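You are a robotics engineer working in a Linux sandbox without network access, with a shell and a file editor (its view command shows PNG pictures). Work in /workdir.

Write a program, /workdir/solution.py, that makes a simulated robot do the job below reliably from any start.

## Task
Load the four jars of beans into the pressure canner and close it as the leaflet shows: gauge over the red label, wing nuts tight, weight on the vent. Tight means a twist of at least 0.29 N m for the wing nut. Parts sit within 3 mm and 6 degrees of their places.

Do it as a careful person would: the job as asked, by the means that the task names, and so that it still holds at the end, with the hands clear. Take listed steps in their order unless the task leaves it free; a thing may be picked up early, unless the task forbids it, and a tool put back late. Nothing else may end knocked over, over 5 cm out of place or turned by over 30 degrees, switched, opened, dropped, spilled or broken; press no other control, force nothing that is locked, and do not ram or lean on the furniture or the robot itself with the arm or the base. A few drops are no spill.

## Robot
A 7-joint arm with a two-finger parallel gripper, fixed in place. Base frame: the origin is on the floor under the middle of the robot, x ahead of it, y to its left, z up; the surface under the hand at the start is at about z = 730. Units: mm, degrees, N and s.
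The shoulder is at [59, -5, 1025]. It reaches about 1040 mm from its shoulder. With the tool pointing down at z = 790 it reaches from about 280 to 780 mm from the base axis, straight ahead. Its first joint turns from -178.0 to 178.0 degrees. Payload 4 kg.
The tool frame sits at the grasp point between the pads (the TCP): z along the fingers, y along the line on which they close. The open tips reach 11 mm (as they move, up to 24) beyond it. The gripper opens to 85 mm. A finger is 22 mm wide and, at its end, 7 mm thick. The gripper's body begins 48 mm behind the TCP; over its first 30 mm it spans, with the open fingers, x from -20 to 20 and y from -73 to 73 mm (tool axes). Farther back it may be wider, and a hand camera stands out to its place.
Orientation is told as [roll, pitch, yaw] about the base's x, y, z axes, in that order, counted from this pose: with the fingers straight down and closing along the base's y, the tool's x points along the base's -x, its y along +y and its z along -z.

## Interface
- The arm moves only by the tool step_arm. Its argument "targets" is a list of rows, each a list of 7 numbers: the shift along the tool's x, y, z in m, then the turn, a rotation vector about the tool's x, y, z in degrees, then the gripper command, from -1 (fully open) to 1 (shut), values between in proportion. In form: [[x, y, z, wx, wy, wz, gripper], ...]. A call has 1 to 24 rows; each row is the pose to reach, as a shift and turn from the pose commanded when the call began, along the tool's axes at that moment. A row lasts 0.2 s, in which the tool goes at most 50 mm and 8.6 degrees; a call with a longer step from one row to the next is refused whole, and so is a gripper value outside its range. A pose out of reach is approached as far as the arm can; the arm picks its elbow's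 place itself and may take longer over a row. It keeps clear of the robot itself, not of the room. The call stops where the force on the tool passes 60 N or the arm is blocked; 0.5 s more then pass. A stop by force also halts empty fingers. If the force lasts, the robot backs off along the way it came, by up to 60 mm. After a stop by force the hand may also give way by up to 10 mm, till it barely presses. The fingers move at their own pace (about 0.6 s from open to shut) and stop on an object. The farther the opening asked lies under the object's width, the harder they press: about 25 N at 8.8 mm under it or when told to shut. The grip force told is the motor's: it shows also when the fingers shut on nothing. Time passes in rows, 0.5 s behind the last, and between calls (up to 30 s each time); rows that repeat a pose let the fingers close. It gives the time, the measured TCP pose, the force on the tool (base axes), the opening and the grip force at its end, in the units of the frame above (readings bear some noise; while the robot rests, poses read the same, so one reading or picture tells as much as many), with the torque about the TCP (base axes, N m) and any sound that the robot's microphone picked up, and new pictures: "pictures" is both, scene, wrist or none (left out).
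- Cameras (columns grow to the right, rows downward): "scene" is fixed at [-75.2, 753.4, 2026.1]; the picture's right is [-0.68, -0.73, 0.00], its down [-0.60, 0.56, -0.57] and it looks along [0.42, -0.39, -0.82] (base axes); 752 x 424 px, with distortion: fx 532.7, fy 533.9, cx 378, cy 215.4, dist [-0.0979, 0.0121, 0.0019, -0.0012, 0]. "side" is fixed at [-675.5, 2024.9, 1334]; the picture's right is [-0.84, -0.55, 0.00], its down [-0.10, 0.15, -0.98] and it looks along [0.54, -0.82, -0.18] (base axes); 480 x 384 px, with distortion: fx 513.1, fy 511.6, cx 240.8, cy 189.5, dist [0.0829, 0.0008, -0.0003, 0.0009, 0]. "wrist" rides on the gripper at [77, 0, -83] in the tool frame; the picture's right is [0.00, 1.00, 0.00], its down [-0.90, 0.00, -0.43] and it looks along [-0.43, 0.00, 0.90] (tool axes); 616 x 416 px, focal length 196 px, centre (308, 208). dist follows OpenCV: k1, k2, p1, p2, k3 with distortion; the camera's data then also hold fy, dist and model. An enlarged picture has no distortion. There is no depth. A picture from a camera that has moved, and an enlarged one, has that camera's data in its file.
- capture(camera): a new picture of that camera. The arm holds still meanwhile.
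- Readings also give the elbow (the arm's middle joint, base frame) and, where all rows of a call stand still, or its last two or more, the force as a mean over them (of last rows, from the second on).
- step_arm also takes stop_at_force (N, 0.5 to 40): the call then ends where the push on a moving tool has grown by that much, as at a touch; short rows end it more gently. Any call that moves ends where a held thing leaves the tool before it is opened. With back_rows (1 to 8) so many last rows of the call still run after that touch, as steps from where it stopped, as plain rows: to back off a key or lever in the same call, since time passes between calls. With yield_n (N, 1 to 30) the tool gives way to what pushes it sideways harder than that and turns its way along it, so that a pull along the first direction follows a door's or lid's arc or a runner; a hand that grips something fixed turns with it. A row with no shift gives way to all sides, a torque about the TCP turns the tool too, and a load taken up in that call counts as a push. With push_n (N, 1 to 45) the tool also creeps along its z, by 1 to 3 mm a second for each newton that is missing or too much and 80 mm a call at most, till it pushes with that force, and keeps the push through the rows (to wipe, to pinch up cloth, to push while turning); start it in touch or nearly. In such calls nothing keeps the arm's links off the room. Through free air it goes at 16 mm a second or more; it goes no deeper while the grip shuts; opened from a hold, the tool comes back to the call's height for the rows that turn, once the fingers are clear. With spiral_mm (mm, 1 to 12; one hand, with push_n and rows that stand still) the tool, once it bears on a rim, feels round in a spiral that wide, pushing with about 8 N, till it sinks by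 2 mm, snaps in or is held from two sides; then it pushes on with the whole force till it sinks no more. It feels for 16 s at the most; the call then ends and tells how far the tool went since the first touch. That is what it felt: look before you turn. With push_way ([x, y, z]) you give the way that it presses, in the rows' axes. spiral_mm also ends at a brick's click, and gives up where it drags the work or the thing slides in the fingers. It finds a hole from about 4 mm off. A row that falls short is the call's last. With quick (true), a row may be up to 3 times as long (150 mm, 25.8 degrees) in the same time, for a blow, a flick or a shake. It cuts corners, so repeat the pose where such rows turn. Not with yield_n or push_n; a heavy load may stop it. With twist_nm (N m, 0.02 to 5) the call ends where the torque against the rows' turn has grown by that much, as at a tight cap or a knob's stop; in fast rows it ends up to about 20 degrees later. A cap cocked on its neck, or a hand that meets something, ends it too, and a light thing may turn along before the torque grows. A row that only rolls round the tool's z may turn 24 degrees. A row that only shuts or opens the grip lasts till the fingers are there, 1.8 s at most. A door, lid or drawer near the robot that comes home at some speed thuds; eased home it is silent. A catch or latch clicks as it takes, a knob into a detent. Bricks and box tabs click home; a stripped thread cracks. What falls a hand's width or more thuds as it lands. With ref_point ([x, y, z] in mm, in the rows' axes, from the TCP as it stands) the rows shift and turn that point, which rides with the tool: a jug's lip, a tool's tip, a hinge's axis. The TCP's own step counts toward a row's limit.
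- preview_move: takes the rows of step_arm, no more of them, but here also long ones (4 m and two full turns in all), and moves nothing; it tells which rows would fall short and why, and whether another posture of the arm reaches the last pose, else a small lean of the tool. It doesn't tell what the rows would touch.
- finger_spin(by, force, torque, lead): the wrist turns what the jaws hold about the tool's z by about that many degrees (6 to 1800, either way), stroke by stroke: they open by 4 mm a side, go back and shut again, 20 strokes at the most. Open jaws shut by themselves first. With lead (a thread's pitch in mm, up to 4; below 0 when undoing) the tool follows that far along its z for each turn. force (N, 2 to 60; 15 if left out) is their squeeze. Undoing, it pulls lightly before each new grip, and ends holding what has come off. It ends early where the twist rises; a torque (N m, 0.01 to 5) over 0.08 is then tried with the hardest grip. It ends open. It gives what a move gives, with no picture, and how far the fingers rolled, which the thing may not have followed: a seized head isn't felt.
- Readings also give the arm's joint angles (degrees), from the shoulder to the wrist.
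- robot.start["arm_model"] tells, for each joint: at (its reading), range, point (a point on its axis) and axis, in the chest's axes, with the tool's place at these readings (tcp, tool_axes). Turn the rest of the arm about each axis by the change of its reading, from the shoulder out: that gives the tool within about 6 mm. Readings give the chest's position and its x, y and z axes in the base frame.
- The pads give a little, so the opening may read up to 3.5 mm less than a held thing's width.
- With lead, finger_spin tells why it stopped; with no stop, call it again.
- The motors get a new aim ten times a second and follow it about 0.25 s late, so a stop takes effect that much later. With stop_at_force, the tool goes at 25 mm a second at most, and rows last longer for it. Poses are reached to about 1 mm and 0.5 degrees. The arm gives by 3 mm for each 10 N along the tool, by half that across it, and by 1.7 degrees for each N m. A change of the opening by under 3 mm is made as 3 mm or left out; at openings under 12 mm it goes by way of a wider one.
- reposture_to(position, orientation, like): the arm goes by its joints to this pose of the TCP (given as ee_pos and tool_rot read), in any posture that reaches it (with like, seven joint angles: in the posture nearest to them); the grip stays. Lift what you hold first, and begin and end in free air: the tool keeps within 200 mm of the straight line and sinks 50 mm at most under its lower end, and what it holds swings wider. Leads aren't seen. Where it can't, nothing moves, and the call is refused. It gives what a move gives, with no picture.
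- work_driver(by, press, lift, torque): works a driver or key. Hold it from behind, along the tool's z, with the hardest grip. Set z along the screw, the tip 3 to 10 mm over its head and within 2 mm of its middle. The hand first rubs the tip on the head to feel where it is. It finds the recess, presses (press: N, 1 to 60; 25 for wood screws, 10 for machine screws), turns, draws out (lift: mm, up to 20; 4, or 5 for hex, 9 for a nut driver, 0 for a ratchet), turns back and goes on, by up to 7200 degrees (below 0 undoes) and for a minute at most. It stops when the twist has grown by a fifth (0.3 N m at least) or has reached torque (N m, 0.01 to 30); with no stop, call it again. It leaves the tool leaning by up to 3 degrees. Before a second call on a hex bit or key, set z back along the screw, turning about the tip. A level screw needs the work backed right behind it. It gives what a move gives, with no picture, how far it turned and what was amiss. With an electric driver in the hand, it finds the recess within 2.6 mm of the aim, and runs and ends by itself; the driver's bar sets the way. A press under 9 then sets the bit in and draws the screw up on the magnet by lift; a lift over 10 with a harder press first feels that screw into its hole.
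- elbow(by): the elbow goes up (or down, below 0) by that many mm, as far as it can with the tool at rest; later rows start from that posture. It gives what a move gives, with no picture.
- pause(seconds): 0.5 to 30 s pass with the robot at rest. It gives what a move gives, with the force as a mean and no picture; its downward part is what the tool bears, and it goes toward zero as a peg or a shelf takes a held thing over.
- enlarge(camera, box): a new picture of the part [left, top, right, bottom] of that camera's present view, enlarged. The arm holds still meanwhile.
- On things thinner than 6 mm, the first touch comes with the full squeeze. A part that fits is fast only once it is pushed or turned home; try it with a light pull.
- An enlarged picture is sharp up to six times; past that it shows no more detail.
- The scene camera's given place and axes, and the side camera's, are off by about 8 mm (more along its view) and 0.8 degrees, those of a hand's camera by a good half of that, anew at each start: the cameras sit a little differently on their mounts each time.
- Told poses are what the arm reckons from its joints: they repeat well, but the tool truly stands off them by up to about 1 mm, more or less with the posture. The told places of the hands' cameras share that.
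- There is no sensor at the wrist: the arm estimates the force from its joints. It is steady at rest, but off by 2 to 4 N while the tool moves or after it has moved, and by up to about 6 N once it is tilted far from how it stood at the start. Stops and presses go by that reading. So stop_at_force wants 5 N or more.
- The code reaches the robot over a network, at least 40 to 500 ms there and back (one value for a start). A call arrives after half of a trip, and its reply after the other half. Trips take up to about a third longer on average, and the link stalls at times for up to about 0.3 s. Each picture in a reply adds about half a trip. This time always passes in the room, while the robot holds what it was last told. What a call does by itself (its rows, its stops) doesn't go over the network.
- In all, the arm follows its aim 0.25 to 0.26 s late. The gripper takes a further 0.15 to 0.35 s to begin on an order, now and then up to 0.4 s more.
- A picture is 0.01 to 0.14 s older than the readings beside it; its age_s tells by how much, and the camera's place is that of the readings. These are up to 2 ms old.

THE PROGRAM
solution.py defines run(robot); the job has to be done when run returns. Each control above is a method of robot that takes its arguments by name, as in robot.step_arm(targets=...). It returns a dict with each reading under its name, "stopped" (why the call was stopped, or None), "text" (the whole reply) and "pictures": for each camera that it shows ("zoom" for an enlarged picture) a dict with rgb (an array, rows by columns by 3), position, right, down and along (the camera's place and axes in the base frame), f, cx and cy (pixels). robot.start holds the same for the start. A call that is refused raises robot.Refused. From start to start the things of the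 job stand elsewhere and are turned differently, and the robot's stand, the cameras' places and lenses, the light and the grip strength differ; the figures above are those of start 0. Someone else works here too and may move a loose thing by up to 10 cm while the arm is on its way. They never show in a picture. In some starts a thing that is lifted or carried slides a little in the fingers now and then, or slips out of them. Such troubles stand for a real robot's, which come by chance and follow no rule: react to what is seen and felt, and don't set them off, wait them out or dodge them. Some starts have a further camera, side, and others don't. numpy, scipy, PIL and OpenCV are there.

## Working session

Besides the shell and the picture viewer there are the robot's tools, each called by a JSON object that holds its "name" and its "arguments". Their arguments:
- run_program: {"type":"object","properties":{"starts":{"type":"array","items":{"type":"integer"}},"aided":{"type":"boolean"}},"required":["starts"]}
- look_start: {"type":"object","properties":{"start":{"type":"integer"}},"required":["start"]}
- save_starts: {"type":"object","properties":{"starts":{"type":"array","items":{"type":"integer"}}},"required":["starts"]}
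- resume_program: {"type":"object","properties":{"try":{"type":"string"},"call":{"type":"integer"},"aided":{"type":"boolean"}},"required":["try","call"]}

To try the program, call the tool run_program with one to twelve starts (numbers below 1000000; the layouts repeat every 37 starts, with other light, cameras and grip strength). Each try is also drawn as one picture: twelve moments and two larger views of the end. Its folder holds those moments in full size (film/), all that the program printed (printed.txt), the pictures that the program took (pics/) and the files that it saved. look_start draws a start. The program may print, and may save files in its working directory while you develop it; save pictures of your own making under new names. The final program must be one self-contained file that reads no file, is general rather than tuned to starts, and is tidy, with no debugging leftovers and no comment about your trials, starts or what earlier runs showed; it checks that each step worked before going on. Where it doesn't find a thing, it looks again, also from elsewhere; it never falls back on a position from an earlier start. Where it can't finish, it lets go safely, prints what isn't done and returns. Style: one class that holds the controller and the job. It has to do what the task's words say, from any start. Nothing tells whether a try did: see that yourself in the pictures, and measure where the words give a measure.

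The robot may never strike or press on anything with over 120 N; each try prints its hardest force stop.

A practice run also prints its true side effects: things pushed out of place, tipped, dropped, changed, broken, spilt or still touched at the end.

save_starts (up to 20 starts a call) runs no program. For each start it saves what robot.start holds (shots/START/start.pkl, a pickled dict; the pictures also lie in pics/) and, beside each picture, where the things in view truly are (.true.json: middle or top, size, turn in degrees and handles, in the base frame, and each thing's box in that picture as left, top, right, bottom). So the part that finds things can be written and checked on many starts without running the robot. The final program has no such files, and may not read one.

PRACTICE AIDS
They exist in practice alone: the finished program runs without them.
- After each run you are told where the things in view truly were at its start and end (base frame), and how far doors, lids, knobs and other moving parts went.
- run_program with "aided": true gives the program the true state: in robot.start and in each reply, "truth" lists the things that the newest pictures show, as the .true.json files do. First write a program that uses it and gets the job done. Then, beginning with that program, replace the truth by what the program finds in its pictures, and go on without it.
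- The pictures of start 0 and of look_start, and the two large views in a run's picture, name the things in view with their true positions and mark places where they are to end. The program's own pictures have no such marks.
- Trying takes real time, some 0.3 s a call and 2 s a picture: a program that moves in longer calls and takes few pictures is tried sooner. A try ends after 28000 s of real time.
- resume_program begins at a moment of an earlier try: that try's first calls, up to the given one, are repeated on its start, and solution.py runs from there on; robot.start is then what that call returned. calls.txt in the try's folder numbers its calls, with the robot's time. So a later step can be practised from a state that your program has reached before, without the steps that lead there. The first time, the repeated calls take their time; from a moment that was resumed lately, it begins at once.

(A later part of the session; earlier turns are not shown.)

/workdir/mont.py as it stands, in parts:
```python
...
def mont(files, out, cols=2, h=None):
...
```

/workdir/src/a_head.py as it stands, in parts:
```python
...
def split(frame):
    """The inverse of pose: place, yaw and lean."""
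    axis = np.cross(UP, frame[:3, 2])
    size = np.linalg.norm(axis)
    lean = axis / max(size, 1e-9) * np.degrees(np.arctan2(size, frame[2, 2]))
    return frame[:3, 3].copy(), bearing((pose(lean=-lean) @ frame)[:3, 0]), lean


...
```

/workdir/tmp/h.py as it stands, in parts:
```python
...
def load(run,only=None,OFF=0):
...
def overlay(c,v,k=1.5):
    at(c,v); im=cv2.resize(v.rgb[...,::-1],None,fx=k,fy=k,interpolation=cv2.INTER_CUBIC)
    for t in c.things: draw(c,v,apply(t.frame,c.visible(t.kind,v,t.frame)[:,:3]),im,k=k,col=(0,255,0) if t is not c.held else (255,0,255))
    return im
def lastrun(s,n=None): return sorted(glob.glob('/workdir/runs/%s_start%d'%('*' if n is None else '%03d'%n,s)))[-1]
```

```bash
cd /workdir; cat runs/050_start56/dev.txt | tr -s ' ' | cut -c1-190 | head -40
```

```text
 6 lying weight 80 [35.7 34.9 23.3] true[ 1.7 -2. -0. ] tilt 87/90
 7 lying weight 15 [33.1 32.1 22.1] true[ 1.6 -1.7 -0. ] tilt 87/90
 7 FOUND weight [592.1 510.9 913. ] -35.56135096672353 [ 73.2 -52.3 0. ] true[ 1.6 -1.7 -0. ] tilt 87/90
 7 TURN weight 108.4 31.2 False [581. 495.5 924.4] 54.43864903327647 [ 8.1 -5.8 0. ] [450. 300. 757.4] 160.00000000000003 [ 3.4 9.4 -0. ]
 12 measure weight 0.59 [-0.7 0. 0.1] [-0. 0.3 0. ] true[ 2.1 -1.9 -0. ] tilt 87/90
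 15 measure weight 0.78 [0.2 0. 0.4] [ 0. -0.3 -0. ] true[ 2.3 -1.6 -0. ] tilt 87/90
 17 hold weight 0.78 [ 0. 0. -0.3] [ 0. -0.6 -0. ] true[ 1.3 -1.9 -0. ] tilt 87/90
 19 held weight 0.8 was 0.56 0 [0.2 0.1 0.4] [ 0.8 0.9 -0. ] true[ 1.6 -1.8 -0.8] tilt 87/89
 25 held weight 0.64 was 0.55 0 [-0.3 -0. -0.5] [ 1.4 -0.9 0. ] true[ 1.1 -1.6 -0.4] tilt 88/90
 28 down [-0.6 0.7 -0. ] [ 0.3 0. -0. ] true[ 1.3 0.9 28.4] tilt 88/90
 30 TURN weight 21.2 31.2 True [458. 297.1 756.6] -19.99999999999999 [15.4 42.3 -0. ] [808.2 259.6 757.8] 80.0 [44.3 -7.8 0. ]
 38 measure weight 0.74 [1.4 0. 0.1] [-0. 0.3 0. ] true[-0.6 -2. -0. ] tilt 87/90
 42 measure weight 0.86 [-1.1 0. -2.4] [-0. 1.5 0. ] true[ 1.9 -2.3 -0. ] tilt 87/90
 44 hold weight 0.86 [ 1.7 0. -0.2] [ 0. -0.2 -0. ] true[ 2.5 -2.9 -0. ] tilt 87/90
 45 MISHAP the weight slipped out of the fingers [459. 298.7 796. ] None
 47 SOUND 1658.2 heard: thud, thud, thud
 53 lying weight 80 [5.2 5.1 4.4] true[-111.5 -176.7 -726. ] tilt 180/90
 56 lying weight 80 [4.4 4.3 3.9] true[-308.6 20.8 -726. ] tilt 180/90
 65 lying weight 80 [0.2 0.2 0.2] true[ -66.3 -15.1 -726. ] tilt 180/90
 68 lying weight 80 [2.2 1.1 1.1] true[ -25.1 -273.1 -726. ] tilt 180/90
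 71 lying weight 80 [2.5 2. 1.9] true[-336.1 36.3 -726. ] tilt 180/90
 79 lying weight 80 [-0. -0. -0.] true[ 123.8 -57.2 -726. ] tilt 180/90
 84 lying weight 80 [0. 0. 0.] true[-154.6 224.4 -726. ] tilt 180/90
 92 lying weight 80 [ 0. -0. 0.] true[-435.4 -53.8 -726. ] tilt 180/90
 96 lying weight 80 [2.9 2.8 2.3] true[ 53.2 -340.9 -726. ] tilt 180/90
 99 lying weight 80 [0. 0. 0.] true[ -16.2 -334.3 -726. ] tilt 180/90
 103 lying weight 80 [4.9 4.7 4.6] true[-455.6 167. -726. ] tilt 180/90
 107 lying weight 80 [4.9] true[-297.5 -391.5 -726. ] tilt 180/90
 110 lying weight 80 [0. 0. 0.] true[-437. 86.5 -726. ] tilt 180/90
 113 lying weight 80 [9.4 9. 8.8] true[-443.4 -186.9 -726. ] tilt 180/90
 118 lying weight 80 [2.4 2. 1.9] true[ 81.8 -379.6 -726. ] tilt 180/90
 124 lying weight 80 [2.6 2.2 2.1] true[-526.3 224. -726. ] tilt 180/90
 127 lying weight 80 [4.5 4. 1.6] true[-505.1 -442.8 -726. ] tilt 180/90
 132 lying weight 80 [0. 0. 0.] true[ 157.8 -107.6 -726. ] tilt 180/90
 138 lying weight 80 [0. 0. 0.] true[-157.5 362.4 -726. ] tilt 180/90
 144 lying weight 80 [ 0. -0. -0.] true[-157.4 -473.6 -726. ] tilt 180/90
 149 lying weight 80 [-0. -0. -0.] true[-575.9 -55.2 -726. ] tilt 180/90
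 154 lying weight 80 [0. 0. 0.] true[ 258.7 -199.1 -726. ] tilt 180/90
 159 lying weight 80 [-0. -0. -0.] true[ -16.1 362.8 -726. ] tilt 180/90
 165 lying weight 80 [0. 0. 0.] true[ -16.1 -468.5 -726. ] tilt 180/90
```

```bash
cd /workdir; grep -n "" runs/050_start56/calls.txt | sed -n '1,3p;38,50p' | tr '\n' ';'; echo; cd tmp; cat > t36.py <<'E'
from h import *
c,V,T=load(lastrun(56,50),lambda l:24<l['call']<53)
ims=[]
for v in V:
    print(v.log['call'],v.log['clock'],v.log['opening'],v.tag[:40],*split(v.hand),[(t['centre'],t['yaw'],t['tilt']) for t in v.log['truth'] if 'weight' in t['name']])
    if v.log['call'] in (25,37,42,44,49,51): ims.append(overlay(c,v,.8))
mont(ims[:6],'a.png',2)
E
python3 t36.py
```

```text
1:1 7.9 s reposture_to;2:2 8.0 s capture;3:3 14.1 s step_arm;38:38 70.1 s enlarge;39:39 70.3 s enlarge;40:40 70.4 s enlarge;41:41 70.6 s enlarge;42:42 70.8 s enlarge;43:43 71.0 s enlarge;44:44 71.4 s enlarge;45:45 73.9 s step_arm;46:46 74.0 s enlarge;47:47 75.9 s step_arm;48:48 79.2 s step_arm;49:49 80.0 s step_arm;50:50 80.0 s capture;
25 1612.2 31.4 close_up watch_held put_down stand_up fe [450.47 302.17 786.51] 160.8790073995432 [ 4.73  9.64 -0.  ] [([452.0, 300.0, 775.0], -111.0, 88)]
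36 1637.5 49.6 scan grip stand_up fetch bring [457.25 297.2  890.15] -20.206957776134054 [15.35 42.4  -0.  ] [([451.0, 299.0, 746.0], -111.0, 87)]
37 1637.5 49.6 close_up confirm scan grip stand_up [457.25 297.17 890.  ] -20.21975479123502 [15.27 42.35 -0.  ] [([451.0, 299.0, 746.0], -111.0, 87)]
38 1637.5 49.6 close_up measure confirm grip stand_up [457.36 297.19 890.15] -20.224956590268103 [15.28 42.32 -0.  ] [([451.0, 299.0, 746.0], -111.0, 87)]
42 1646.5 49.6 close_up measure grip stand_up fetch [458.07 299.01 756.15] -19.685129385397854 [14.91 42.03 -0.  ] [([451.0, 299.0, 746.0], -111.0, 87)]
44 1648.5 31.4 close_up hold grip stand_up fetch [458.55 299.12 756.51] -19.70657162123135 [14.97 42.3  -0.  ] [([452.0, 300.0, 746.0], -111.0, 87)]
49 1662.4 85.1 scan search fetch bring persist [ 398.56  280.9  1096.09] 39.656325408484975 [ 12.94 -16.08   0.  ] [([196.0, 175.0, 20.0], -96.0, 180)]
50 1662.4 85.1 find_fallen search fetch bring persist [ 398.84  280.81 1095.92] 39.58820551491579 [ 12.91 -16.05   0.  ] [([196.0, 175.0, 20.0], -96.0, 180)]
52 1664.9 85.1 scan search fetch bring persist [ 266.1   273.54 1096.09] 53.37219484176554 [ 16.51 -12.16   0.  ] [([196.0, 175.0, 20.0], -96.0, 180)]
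```

View /workdir/tmp/a.png

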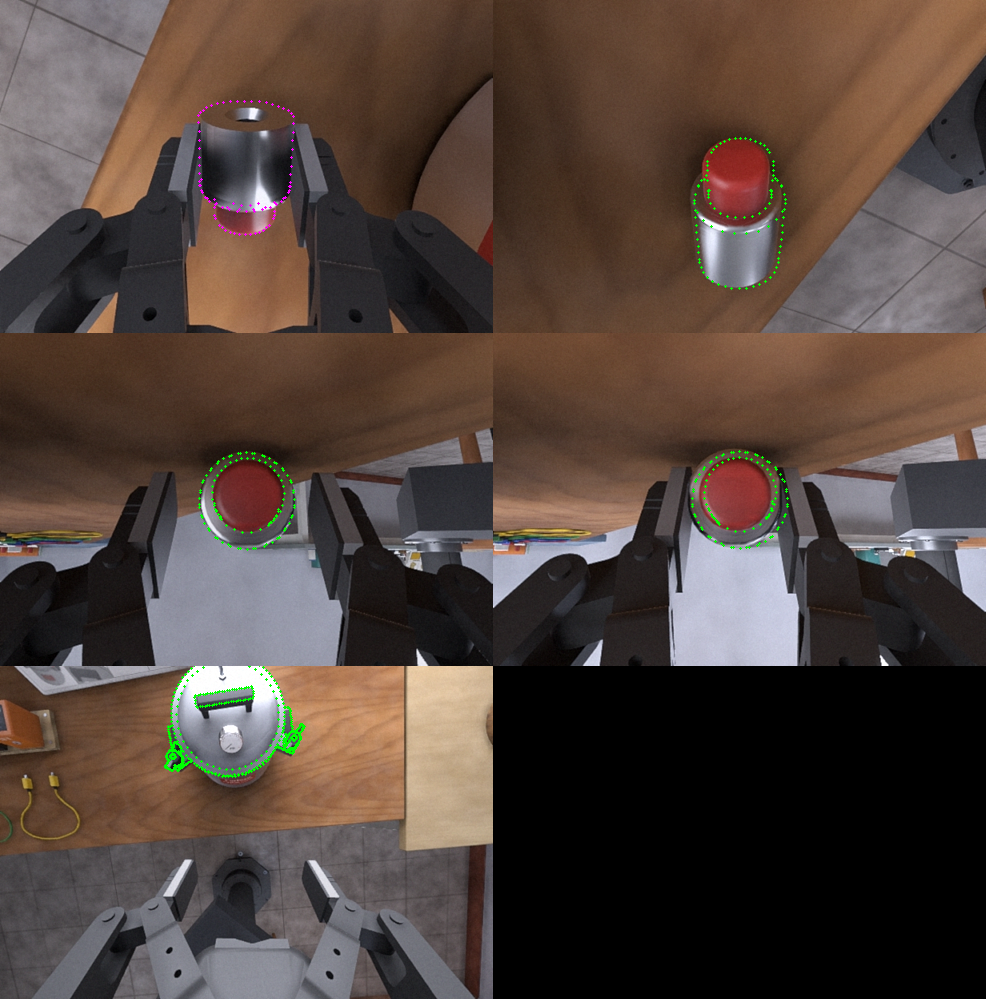

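```bash
cd /workdir; wc -l src/*.py; cat src/a_head.py; cat src/e_job.py
```

```text
    83 src/a_head.py
   140 src/b2_things.py
   148 src/b_models.py
   253 src/c_arm.py
   250 src/d_sight.py
    51 src/dev_collect.py
    11 src/dev_hand.py
    51 src/dev_run.py
    74 src/dev_tmp.py
   802 src/e_job.py
     4 src/final.py
  1867 total
"""Load four jars into the pressure canner and close it as the leaflet shows.

Poses are 4x4 matrices in mm. A thing's frame sits at the middle of its underside. The hand's
frame sits at the TCP, with z back along the fingers and x toward the hand camera.
"""
import contextlib
import functools
import itertools
from types import SimpleNamespace

import cv2
import numpy as np
from scipy.spatial.transform import Rotation

UP = np.array([0., 0., 1.])
EYE = np.eye(4)
UPPER_ARM, FOREARM, HAND_LENGTH, ARM_RADIUS = 420.8, 314.4, 309.5, 50.
MAX_REACH, MAX_BEND, MAX_MOMENT = 726., 112., 3600.
CAMERA_PLACE = (77., 0., 83.)
TABLE_HEIGHT = 730.


def wrap(angle, period=360.):
    return (angle + period / 2) % period - period / 2


def toward(angle):
    """Level unit vectors at these bearings."""
    angle = np.radians(angle)
    return np.stack([np.cos(angle), np.sin(angle), np.zeros_like(angle)], -1)


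def bearing(vector):
    return np.degrees(np.arctan2(vector[..., 1], vector[..., 0]))


def pose(at=(0, 0, 0), yaw=0., lean=(0, 0, 0)):
    """A pose turned about the vertical by yaw and then by the rotation vector lean."""
    frame = np.eye(4)
    frame[:3, :3] = (cv2.Rodrigues(np.radians(np.array(lean, float)))[0]
                     @ cv2.Rodrigues(np.radians(yaw) * UP)[0])
    frame[:3, 3] = at
    return frame


def split(frame):
    """The inverse of pose: place, yaw and lean."""
    axis = np.cross(UP, frame[:3, 2])
    size = np.linalg.norm(axis)
    lean = axis / max(size, 1e-9) * np.degrees(np.arctan2(size, frame[2, 2]))
    return frame[:3, 3].copy(), bearing((pose(lean=-lean) @ frame)[:3, 0]), lean


def gap(first, second):
    """The shift and the rotation vector from one pose to another, along the first one's axes."""
    step = np.linalg.inv(first) @ second
    return step[:3, 3], Rotation.from_matrix(step[:3, :3]).as_rotvec(degrees=True)


def alike(first, second, shift, turn):
    return bool(np.all(np.linalg.norm(gap(first, second), axis=1) <= [shift, turn]))


def raised(frame, height):
    return pose(height * UP) @ frame


def apply(frame, points):
    return np.asarray(points) @ frame[:3, :3].T + frame[:3, 3]


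def upright(frame):
    return frame[2, 2] > .5


def best_first(scored):
    return sorted(scored, key=lambda pair: -pair[0])


def apart(first, second):
    """The level distance between two poses."""
    return np.hypot(*(first[:2, 3] - second[:2, 3]))


    # ------------------------------------------------------- finding things

    def loose(self, kind):
        return [thing for thing in self.things if thing.kind == kind and not thing.seated]

    def seated(self, kind):
        return [thing for thing in self.things if thing.kind == kind and thing.seated]

    def missing(self, kind):
        return MODELS[kind].count - sum(thing.kind == kind for thing in self.things)

    def enlist(self, kind, frame, seated=False):
        self.things.append(SimpleNamespace(kind=kind, frame=frame, home=frame, seated=seated, missed=[]))

    def close_up(self, kind, frame, margin=0.):
        shape = MODELS[kind]
        if upright(frame):
            return self.snap(apply(frame, shape.middle * UP), shape.extent + margin)
        return self.snap(apply(frame, shape.top / 2 * UP), 1.3 * shape.extent + margin)

    def confirm(self, kind, frame, span=12.):
        """The pose at which an enlarged picture shows a thing near this pose, or None."""
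        if not upright(frame):
            return self.measure(kind, frame, 5.)
        found = self.sightings(kind, self.close_up(kind, frame, span / 2), frame, span, 2)
        return found[0][1] if found and found[0][0] > SURE else None

    def table_places(self):
        """Places over which to search the table."""
        for radius, azimuths in ((520, (40, 10, 70, -20, 100, -50)), (380, (-35, -5, 25, 55, 85)),
                                 (680, (85, 55, 25, -5, -35))):
            for azimuth in azimuths:
                yield self.shoulder + radius * toward(azimuth)

    def find_pot(self):
        """Search the table for the pot, by which the camera is then calibrated."""
        for index, place in enumerate(self.table_places()):
            (self.travel if index else self.straighten)(self.outlook(place))
            view = self.snap()
            found = self.sightings("pot", view, pose([*view.camera[:2, 3], self.table]), 480, 1, 14)
            if found and found[0][0] > SURE and self.calibrate(pose([*found[0][1][:2, 3], self.table])):
                return
        raise RuntimeError("the pot was not found")

    def calibrate(self, pot):
        """Measure the pot and the camera's seat together; views from afar tell the seat's turn from its shift."""
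        views, places = [], []
        for side, slant, distance in ((-140, 35, 330), (-60, 15, 310), (0, 25, 290), (60, 35, 310), (140, 20, 330)):
            self.travel(self.viewpoint(apply(pot, MODELS["pot"].middle * UP), distance, side, slant, 10))
            view = self.close_up("pot", pot, 10)
            for support, place in self.sightings("pot", view, pot, 50, 1, 21)[:1]:
                if support > SURE:
                    views.append(view)
                    places.append(place[:3, 3] - self.table * UP)
        if len(views) < 4:
            return False
        terms = np.vstack([np.hstack([-view.camera[:3, :3], np.eye(3)[:, :2]]) for view in views])
        answer = np.linalg.lstsq(terms, np.concatenate(places), rcond=None)[0]
        self.mount_error = pose(answer[:3]) @ self.mount_error
        pot = self.best_turn("pot", views[0], pose([*answer[3:], self.table]))
        rim = apply(pot, MODELS["pot"].face)
        self.white = np.median(np.vstack([self.tints(view, rim) for view in views]), 0)

        def evidence(turn):
            label = apply(turn, LABEL)
            facing = [view for view in views if (view.camera[:3, 3] - label[0]) @ turn[:3, 0] < -20]
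            red = max([self.share(view, label, (.6, -.3), (2.5, .4)) for view in facing], default=0)
            return red + sum(self.support("pot", view, turn) for view in views)

        pot = max((pot @ pose(yaw=yaw) for yaw in STUDS), key=evidence)
        joint_fit = functools.partial(self.fit, "pot", views, pot, (30, 30, .5, 0, 0, 10),
                                      mount_slack=(5, 5, 5, .5, .5, .5))
        pot = joint_fit()
        if min(self.support("pot", view, pot) for view in views) < SURE:
            self.mount_error, self.white = EYE, np.zeros(2)
            return False
        fan = np.vstack([radius * toward(np.arange(-90., 91, 6)) for radius in (150, 180, 210)])
        self.wood = np.median(np.vstack([
            self.tints(view, apply(pose(pot[:3, 3], bearing(view.camera[:3, 3] - pot[:3, 3])), fan))
            for view in views]), 0)
        for hand in self.flanks(pot)[:2]:
            self.travel(hand)
            views.append(self.close_up("pot", pot, 10))
        first = self.mount_error #dev
        pot = joint_fit(spread=6.)
        print("CAL", *(np.round(x, 2).tolist() for x in gap(first, self.mount_error)), [round(self.support("pot", view, pot), 2) for view in views]) #dev
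        self.table = pot[2, 3]
        self.enlist("pot", pot, seated=True)
        return True

    def scan(self, span=480.):
        """Bring the list of loose things up to date with what the camera shows from here."""
        view = self.snap()
        under = pose([*view.camera[:2, 3], self.table])
        for kind in PARTS:
            shape = MODELS[kind]
            if len(self.seated(kind)) == shape.count:
                continue
            seen = [frame for support, frame in self.sightings(kind, view, under, span, 2 * shape.count + 2)
                    if support > .3 and self.looks_right(kind, view, frame)]
            unseen = [thing for thing in self.loose(kind) if all(apart(thing.frame, frame) > 6 for frame in seen)]
            for frame in seen:
                if any(apart(thing.frame, frame) <= 6 for thing in self.loose(kind)):
                    continue
                frame = self.confirm(kind, frame)
                if frame is None or apart(frame, self.seated("pot")[0].frame) < 120:
                    continue
                near = [thing for thing in self.loose(kind) if apart(thing.frame, frame) < shape.circles[0][0] * 1.8]
                if not near and not self.missing(kind):
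                    near = [thing for thing in unseen if apart(thing.frame, frame) < 130]
                if near:
                    min(near, key=lambda thing: apart(thing.frame, frame)).frame = frame
                elif self.missing(kind):
                    self.enlist(kind, frame)

    def survey(self, kinds):
        """Search the table until all things of these kinds are known."""
        for place in self.table_places():
            if not any(map(self.missing, kinds)):
                return
            self.look_down(place)
            self.scan()
        lacking = [kind for kind in kinds if self.missing(kind)]
        if lacking:
            raise RuntimeError("not found: " + ", ".join(lacking))

    def forget(self, thing):
        self.things = [other for other in self.things if other is not thing]
        self.last_lost = thing.frame

    def add_new(self, kind, frame):
        """List a missing thing at this pose, unless one of its kind is known to be there."""
        if frame is not None and self.missing(kind) and all(
                apart(thing.frame, frame) > 20 for thing in self.things if thing.kind == kind):
            print("FOUND", kind, *split(frame), self.versus(kind, frame)) #dev
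            self.enlist(kind, frame)

    def search_canner(self, kind, seat):
        """Look whether a lost thing stands in or on the canner, at the level of its seat."""
        self.look_down(self.canner().frame[:3, 3])
        if not self.watch_canner():
            self.find_canner()
        frame = self.canner().frame @ seat
        span = 140. if kind == "jar" else 8.
        for support, found in self.sightings(kind, self.close_up(kind, frame, span), frame, span, 5, 7):
            if support > SURE and (kind != "jar" or apart(found, self.canner().frame) < 80):
                self.add_new(kind, found)

    def search_lid(self, kind):
        """Look whether a lost thing stands or lies on top of the lid."""
        dome = raised(self.canner().frame, DOME)
        for support, found in self.sightings(kind, self.close_up(kind, dome, 85), dome, 85):
            if support > SURE and self.room(apply(found, [MODELS[kind].top * UP])) > 10:
                self.add_new(kind, self.confirm(kind, found))
        if self.missing(kind):
            self.add_new(kind, self.find_fallen(kind, dome[:3, 3]))

    def search(self, kind, seat):
        """Search for a lost thing from where it was lost outward. It may have come to lie on its side."""
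        self.set_opening(85)
        if apart(self.last_lost, self.canner().frame) < 170:
            self.search_canner(kind, seat)
            if self.missing(kind) and self.seated("lid"):
                self.search_lid(kind)
        centre = self.canner().frame[:3, 3]
        steps = np.arange(-420, 421, 140)
        for shift in sorted(itertools.product(steps, steps), key=np.linalg.norm):
            place = np.r_[self.last_lost[:2, 3] + shift, self.table]
            if self.missing(kind) and 240 < self.radius(pose(place)) < 950:
                beside = centre + max(200, apart(pose(place), pose(centre))) * toward(bearing(place - centre))
                self.look_down(beside)
                self.scan()
                if self.missing(kind) and MODELS[kind].fallen:
                    self.add_new(kind, self.find_fallen(kind, place))
        self.survey([kind])

    def find_fallen(self, kind, place):
        """The pose of a fallen thing near this place, from a picture of that part and a closer one, or None."""
        shape = MODELS[kind]
        for span, least in ((80, .8 * shape.fallen.sure), (15, shape.fallen.sure)):
            found = self.lying(kind, self.snap(place, 1.4 * span + .7 * shape.top + 20), place, span)
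            if found: print("  lying", kind, span, np.array([a for a, _ in found[:3]]) * 100, self.versus(kind, found[0][1])) #dev
            if not found or found[0][0] < least:
                return None
            place = np.r_[apply(found[0][1], shape.top / 2 * UP)[:2], place[2]]
        return found[0][1]

    def canner(self):
        """The part of the canner by which its place is told: the lid once that is on, else the pot."""
        return (self.seated("lid") + self.seated("pot"))[0]

    def watch_canner(self):
        """Make sure of the canner's place; tell whether it could be seen from here."""
        base = self.canner()
        view = self.close_up(base.kind, base.frame)
        frame = self.fit(base.kind, [view], base.frame, (1, 1, 0, 0, 0, .4), spread=2.5)
        if self.support(base.kind, view, frame) < SURE:
            frame = self.confirm(base.kind, base.frame, 20)
            print("RECONFIRM", frame is not None and gap(base.frame, frame)) #dev
            if frame is None:
                return False
        self.shift_canner(frame)
        return True

    def shift_canner(self, frame):
        """Take the canner to stand at this pose, or at its nearest like, with all that is seated in and on it."""
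        old = self.canner().frame
        yaw = split(old)[1] + wrap(split(frame)[1] - split(old)[1], 120)
        shift = pose(frame[:3, 3], yaw) @ np.linalg.inv(old)
        for thing in self.things:
            if thing.seated:
                thing.frame = shift @ thing.frame

    def flanks(self, frame):
        """Hand poses that show the canner at this pose from beside it, where a held thing does not hide it."""
        radius = self.radius(frame)
        aside = np.degrees(np.arccos(np.clip((radius ** 2 + 470 ** 2 - 350 ** 2) / (2 * radius * 470), -1, 1)))
        aside *= 1 if self.azimuth(self.hand) > self.azimuth(frame) else -1
        _, yaw, lean = split(self.grasp if self.held else EYE)
        lean = apply(pose(yaw=-yaw), lean)
        hands = []
        for turn in (aside, -aside, .7 * aside, -.7 * aside):
            point = np.r_[self.shoulder[:2], self.table + 390] + 470 * toward(self.azimuth(frame) + turn)
            heading = bearing(frame[:3, 3] - point) + (80 + lean[1] / 2) * np.sign(turn)
            hands.append(pose(point, heading) @ pose(lean=lean))
        return hands

    def find_canner(self):
        """Look for the canner from beside it. That view is rough, and counts only if it has clearly moved."""
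        base = self.canner()
        for hand in self.flanks(base.frame):
            self.travel(hand)
< truncated lines 330-594 >
...s,
                             spread=1 + play, edges=edges)
            return self.likeness(view, edges, frame), frame

        unmoved = self.likeness(view, edges, before)
        likeness, after = fitted(before)
        n = 0 #dev
        for swing, turn, drop in itertools.product((0, -8, 8, -16, 16, -24, 24), (0, -8, 8), range(11)):
            if max(unmoved, likeness) < .55 and (shape.turns or not turn):
                n += 1 #dev
                start = pads @ pose(yaw=turn, lean=(0, swing, 0)) @ np.linalg.inv(pads) @ taken
                other = fitted(raised(start, -play * drop))
                if other[0] > likeness:
                    likeness, after = best_first([other, fitted(other[1])])[0]
        print("held", thing.kind, round(max(unmoved, likeness), 2), "was", round(unmoved, 2), n, *gap(pads, after @ np.linalg.inv(before) @ pads), self.versus(thing.kind, after if likeness > max(unmoved + .1, SURE_HELD) else before)) #dev
        if likeness > max(unmoved + .1, SURE_HELD):
            thing.frame, self.grasp = after, np.linalg.inv(after) @ view.hand
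        return max(unmoved, likeness) > SURE_HELD

    def put_down(self, place):
        """Set the held thing down at this pose and let go of it."""
        thing = self.held
        for _ in range(2):
            self.watch_held()
            self.travel(raised(place @ self.grasp, 30))
        self.descend(raised(place @ self.grasp, -15), stride=4.)
        print("down", *gap(place, thing.frame), self.versus(thing.kind, thing.frame)) #dev
        thing.frame = place
        self.let_go()

    def free_hand(self):
        """Put a held thing back where it was taken; one that has left the fingers is to be searched for."""
        if self.holding():
            with contextlib.suppress(RuntimeError):
                self.put_down(self.held.home)
        if self.held and not self.holding():
            self.forget(self.held)
            self.held = None
        self.rise()

    # -------------------------------------------------------------- placing

    def hover(self, kind, seat):
        """How far over its seat a thing is held while the canner is looked at."""
        return max(MODELS[kind].guide + 23, self.table + 180 - (self.canner().frame @ seat)[2, 3])

    def aim(self, kind, seat, grasp):
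        """Bring the hand over a seat, and measure the canner's place from there."""
        for _ in range(3):
            self.travel(raised(self.canner().frame @ seat @ grasp, self.hover(kind, seat)))
            if self.watch_canner():
                return
            print("canner not seen") #dev
            self.find_canner()
        raise RuntimeError("the canner could not be measured")

    def aim_at_post(self, seat):
        """The seat, corrected by a look at its stud or vent while the held thing is drawn back from it."""
        shape = MODELS[self.held.kind]

        def stand_back(height):
            hand = raised(self.canner().frame @ seat @ self.grasp, height)
            return pose(-35 * toward(split(hand)[1])) @ hand

        def post():
            return self.canner().frame @ pose(seat[:3, 3] * [1, 1, 0])

        for _ in range(3):
            self.travel(stand_back(70))
            self.watch_held()
            if shape.post == "stud":
                ear = self.confirm("ear", post())
                if ear is not None:
                    print("ear", gap(post(), ear)[0]) #dev
                    self.shift_canner(pose(ear[:3, 3] - post()[:3, 3]) @ self.canner().frame)
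                    break
            elif self.watch_canner():
                break
            print("post not seen") #dev
            self.find_canner()
        else:
            raise RuntimeError("the " + shape.post + " was not to be seen")
        self.go(stand_back(shape.guide + 12), 15)
        view = self.close_up(shape.post, post())
        frame = self.fit("ear", [view], post(), (2, 2, 0, 0, 0, 0), spread=2.) if shape.post == "stud" else post()
        frame = self.fit(shape.post, [view], frame, (.6, .6, 0, 0, 0, 0), spread=1.)
        print("post", round(self.support(shape.post, view, frame), 2), gap(post(), frame)[0]) #dev
        return pose(gap(post(), frame)[0]) @ seat

    def seat_held(self, seat):
        """Lower the held thing onto its seat, a pose relative to the canner, and give its pose there."""
        thing, shape = self.held, MODELS[self.held.kind]
        self.watch_held()
        seat = target = self.best_seat(seat, thing.kind, self.grasp, thing.width)[1]
        entry, hover = shape.guide + 8, self.hover(thing.kind, seat)

        def over(height):
            shift = apply(pose(yaw=split(self.hand)[1]), [*offset, height])
            return pose(shift) @ self.canner().frame @ target @ self.grasp

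        for attempt, offset in enumerate(SEARCH):
            if attempt % 5 == 0 and shape.post:
                target = self.aim_at_post(seat)
            elif attempt % 5 == 0:
                if shape.wide:
                    self.find_canner()
                    self.travel(over(hover))
                else:
                    self.aim(thing.kind, seat, self.grasp)
                self.watch_held()
                self.go(over(hover), 10)
                self.descend(over(entry))
            self.go(over(entry), 8)
            if not self.watch_held():
                break
            self.go(over(entry - 4), 2)
            self.descend(over(-3), stride=2.5 if shape.guide < 40 else 8.)
            seen = self.watch_held()
            left = gap(self.canner().frame @ target, thing.frame)[0][2]
            print("seat", thing.kind, attempt, *gap(self.canner().frame @ target, thing.frame), self.reading["ft_force"]) #dev
            if seen and left < min(3.5, .3 * shape.guide):
                return self.canner().frame @ target
            self.go(raised(self.hand, entry - left), 4)
        raise RuntimeError("the " + thing.kind + " would not go onto its seat")

    def place(self, seat):
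        """Seat the held thing, let go of it and see that it stands right; set it right if it is a little off."""
        thing, shape = self.held, MODELS[self.held.kind]
        wanted = self.seat_held(seat)
        yaw = split(thing.frame)[1]
        if shape.seat_turns > 15:
            yaw -= wrap(yaw - split(wanted)[1], shape.seat_turns)
        wanted = pose(wanted[:3, 3], yaw)
        for correction in range(4):
            hand = self.hand
            self.let_go()
            thing.frame = self.measure(thing.kind, wanted, spread=4.)
            if thing.frame is None:
                thing.frame = wanted
                self.forget(thing)
                raise RuntimeError("the " + thing.kind + " was not seen on its seat")
            print("placed", thing.kind, *gap(wanted, thing.frame)) #dev
            if not shape.play or alike(wanted, thing.frame, 1.3, 2.5) or correction == 3 or not self.descend(hand):
                break
            self.set_opening(0)
            self.hold(thing)
            self.go(raised(wanted @ self.grasp, 4), 2)
            self.descend(raised(wanted @ self.grasp, -2), stride=2.5)
        thing.seated = True
        return thing

    def bring(self, kind, seat):
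        """Bring a thing of this kind to its seat and leave it there."""
        self.fetch(kind, seat)
        return self.place(seat)

    # ------------------------------------------------------------ wing nuts

    def twist_felt(self):
        """The torque with which the work resists a tightening turn of the hand."""
        return float(np.array(self.reading["ft_torque"]) @ self.hand[:3, 2])

    def roll(self, angle, stride=7.5, **guard):
        """Turn the hand about its own axis; below zero tightens."""
        count = int(np.ceil(abs(angle) / stride))
        return self.follow([self.hand @ pose(yaw=angle * (index + 1) / count) for index in range(count)], **guard)

    def fork(self, nut, side, lifted=False):
        """The hand pose astride a nut, or lifted off it, facing side degrees from straight outward.

        The more the hand has to lean, the deeper it goes, so that its higher finger still meets a wing.
        """
        length, azimuth = finger_tip(FORK_OPENING), self.azimuth(nut.frame)
        middle = apply(nut.frame, 11.5 * UP)
        lean = split(self.within_reach(pose(middle + (length + 28) * UP, azimuth), middle + 24 * UP))[2]
        slant = np.radians(np.linalg.norm(lean))
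        tips = max(nut.frame[2, 3] + 9.5 - 18 * np.sin(slant),
                   self.canner().frame[2, 3] + BOSS_TOP + max(4, 24 * np.sin(slant) - 4))
        back = length + (tips - middle[2]) / np.cos(slant) + lifted * (24 + 20 * slant)
        return pose(middle, azimuth + side, lean) @ pose(back * UP)

    def wing_side(self, nut, near=50.):
        """The side that the fork has to face to pass a nut's wings."""
        return wrap(split(nut.frame)[1] - self.azimuth(nut.frame) - near, 180) + near

    def watch_nut(self, nut):
        """Measure how a nut stands on its stud; tell whether it was where it was thought to be."""
        view = self.close_up("nut", nut.frame)
        frame = self.fit("nut", [view], self.best_turn("nut", view, nut.frame), (.6, .6, .3, 0, 0, 15), spread=3.)
        print("stroke", 0, round(self.support("nut", view, frame), 2), *gap(nut.frame, frame), round(gap(self.canner().frame, frame)[0][2], 1), np.linalg.norm(split(self.hand)[2]).round(1), self.versus("nut", frame)) #dev
        if self.support("nut", view, frame) > SURE:
            nut.frame = frame
            return True
        frame = self.confirm("nut", nut.frame, 50)
        print("NUT", None if frame is None else gap(nut.frame, frame)) #dev
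        if frame is None:
            self.find_canner()
        else:
            self.shift_canner(pose(frame[:3, 3] - nut.frame[:3, 3]) @ self.canner().frame)
            nut.frame = frame
        return False

    def stroke(self, nut, side, idle):
        """Turn the fork from this side to the end of its stroke; tell whether the nut came tight on the way."""
        stride = 3.5 if nut.frame[2, 3] < self.canner().frame[2, 3] + BOSS_TOP + PITCH else 7.5
        while True:
            left = FORK_END + 120 - side - wrap(split(self.hand)[1] - self.azimuth(nut.frame) - side + 120)
            if left > -1 or self.roll(left, stride, twist_nm=.45):
                return False
            felt = []
            while len(felt) < 6 or max(felt[-2:]) > .25 and len(felt) < 20:
                self.roll(-2.5)
                felt.append(self.twist_felt() - idle)
                if felt[-1] > .7 or sum(twist > .55 for twist in felt) > 1:
                    print("tight", np.array(felt).round(2), round(idle, 2), self.reading["ft_force"]) #dev
                    return True
            print("false stop", np.array(felt).round(2), self.reading["ft_force"]) #dev

    def tighten(self, nut):
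        """Run a wing nut down and tighten it, with the half open fingers astride its wings as a fork."""
        self.keep_posture()
        self.set_opening(FORK_OPENING)
        idle, approach = [], self.travel
        for _ in range(24):
            side = self.wing_side(nut)
            approach(self.fork(nut, side, lifted=True))
            approach = self.go
            idle.append(self.twist_felt())
            if not self.watch_nut(nut):
                approach = self.travel
                continue
            side = self.wing_side(nut, side)
            self.go(self.fork(nut, side, lifted=True))
            self.descend(self.fork(nut, side), stride=4.)
            if not alike(self.hand, self.fork(nut, side), 4, 5):
                print("fork stopped", gap(self.fork(nut, side), self.hand)) #dev
                self.go(self.fork(nut, side, lifted=True), 8)
                continue
            idle.append(self.twist_felt())
            tight = self.stroke(nut, side, np.median(idle))
            end = wrap(split(self.hand)[1] - self.azimuth(nut.frame) - side + 120) + side - 120
            seat = self.canner().frame[2, 3] + BOSS_TOP
            height = max(seat, nut.frame[2, 3] - max(0, side - end - FORK_LAG) / 360 * PITCH)
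            nut.frame = pose([*nut.frame[:2, 3], height], self.azimuth(nut.frame) + min(side, end + FORK_LAG))
            if tight:
                self.go(self.fork(nut, end + 20), 8)
            self.go(self.fork(nut, end + 20, lifted=True), 8)
            if tight and height < seat + 4:
                return
        raise RuntimeError("a wing nut did not come tight")

    # -------------------------------------------------------------- the job

    def persist(self, action, *arguments):
        """Carry out an action; after a mishap, free the hand and begin it anew."""
        for mishaps in itertools.count(1):
            try:
                return action(*arguments)
            except (RuntimeError, self.robot.Refused) as mishap:
                print("MISHAP", mishap, self.hand[:3, 3], self.reading["stopped"]) #dev
                self.free_hand()
                if mishaps == 6 or self.held:
                    raise mishap

    def find_things(self):
        self.persist(self.find_pot)
        self.persist(self.survey, PARTS)

    def load_rack(self):
        self.persist(self.bring, "rack", pose(6 * UP, 45.))

    def load_jars(self):
        """Stand the jars in the rack's rings, the farthest first."""
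        place, yaw, _ = split(np.linalg.inv(self.canner().frame) @ self.seated("rack")[0].frame)
        rack = pose([*place[:2] / 2, 14], 45 + wrap(yaw - 45, 90) / 2)
        rings = [rack @ pose(60 * toward(at), at) for at in (0., 90., 180., 270.)]
        for ring_seat in sorted(rings, key=lambda seat: -self.radius(self.canner().frame @ seat)):
            self.persist(self.bring, "jar", ring_seat)

    def put_lid_on(self):
        self.persist(self.bring, "lid", pose(138 * UP))

    def fasten_nuts(self):
        for at in STUDS:
            nut = self.persist(self.bring, "nut", pose(STUD_CIRCLE * toward(at) + 23 * UP))
            self.persist(self.tighten, nut)

    def put_weight_on(self):
        self.persist(self.bring, "weight", pose([VENT, 0, 35]))

    def work(self):
        """Do the steps in the leaflet's order and leave the hand clear; tell what is not done."""
        steps = [("finding the parts", self.find_things), ("rack in the pot", self.load_rack),
                 ("jars in the rack", self.load_jars), ("lid on, gauge over the label", self.put_lid_on),
                 ("wing nuts tight", self.fasten_nuts), ("weight on the vent", self.put_weight_on)]
        try:
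            while steps:
                steps[0][1]()
                del steps[0]
        except Exception as trouble:
            import traceback; print(traceback.format_exc()) #dev
            print("Not done: " + "; ".join(name for name, _ in steps) + ". Cause: " + str(trouble))
        with contextlib.suppress(RuntimeError, self.robot.Refused):
            self.free_hand()
        return not steps #dev
```

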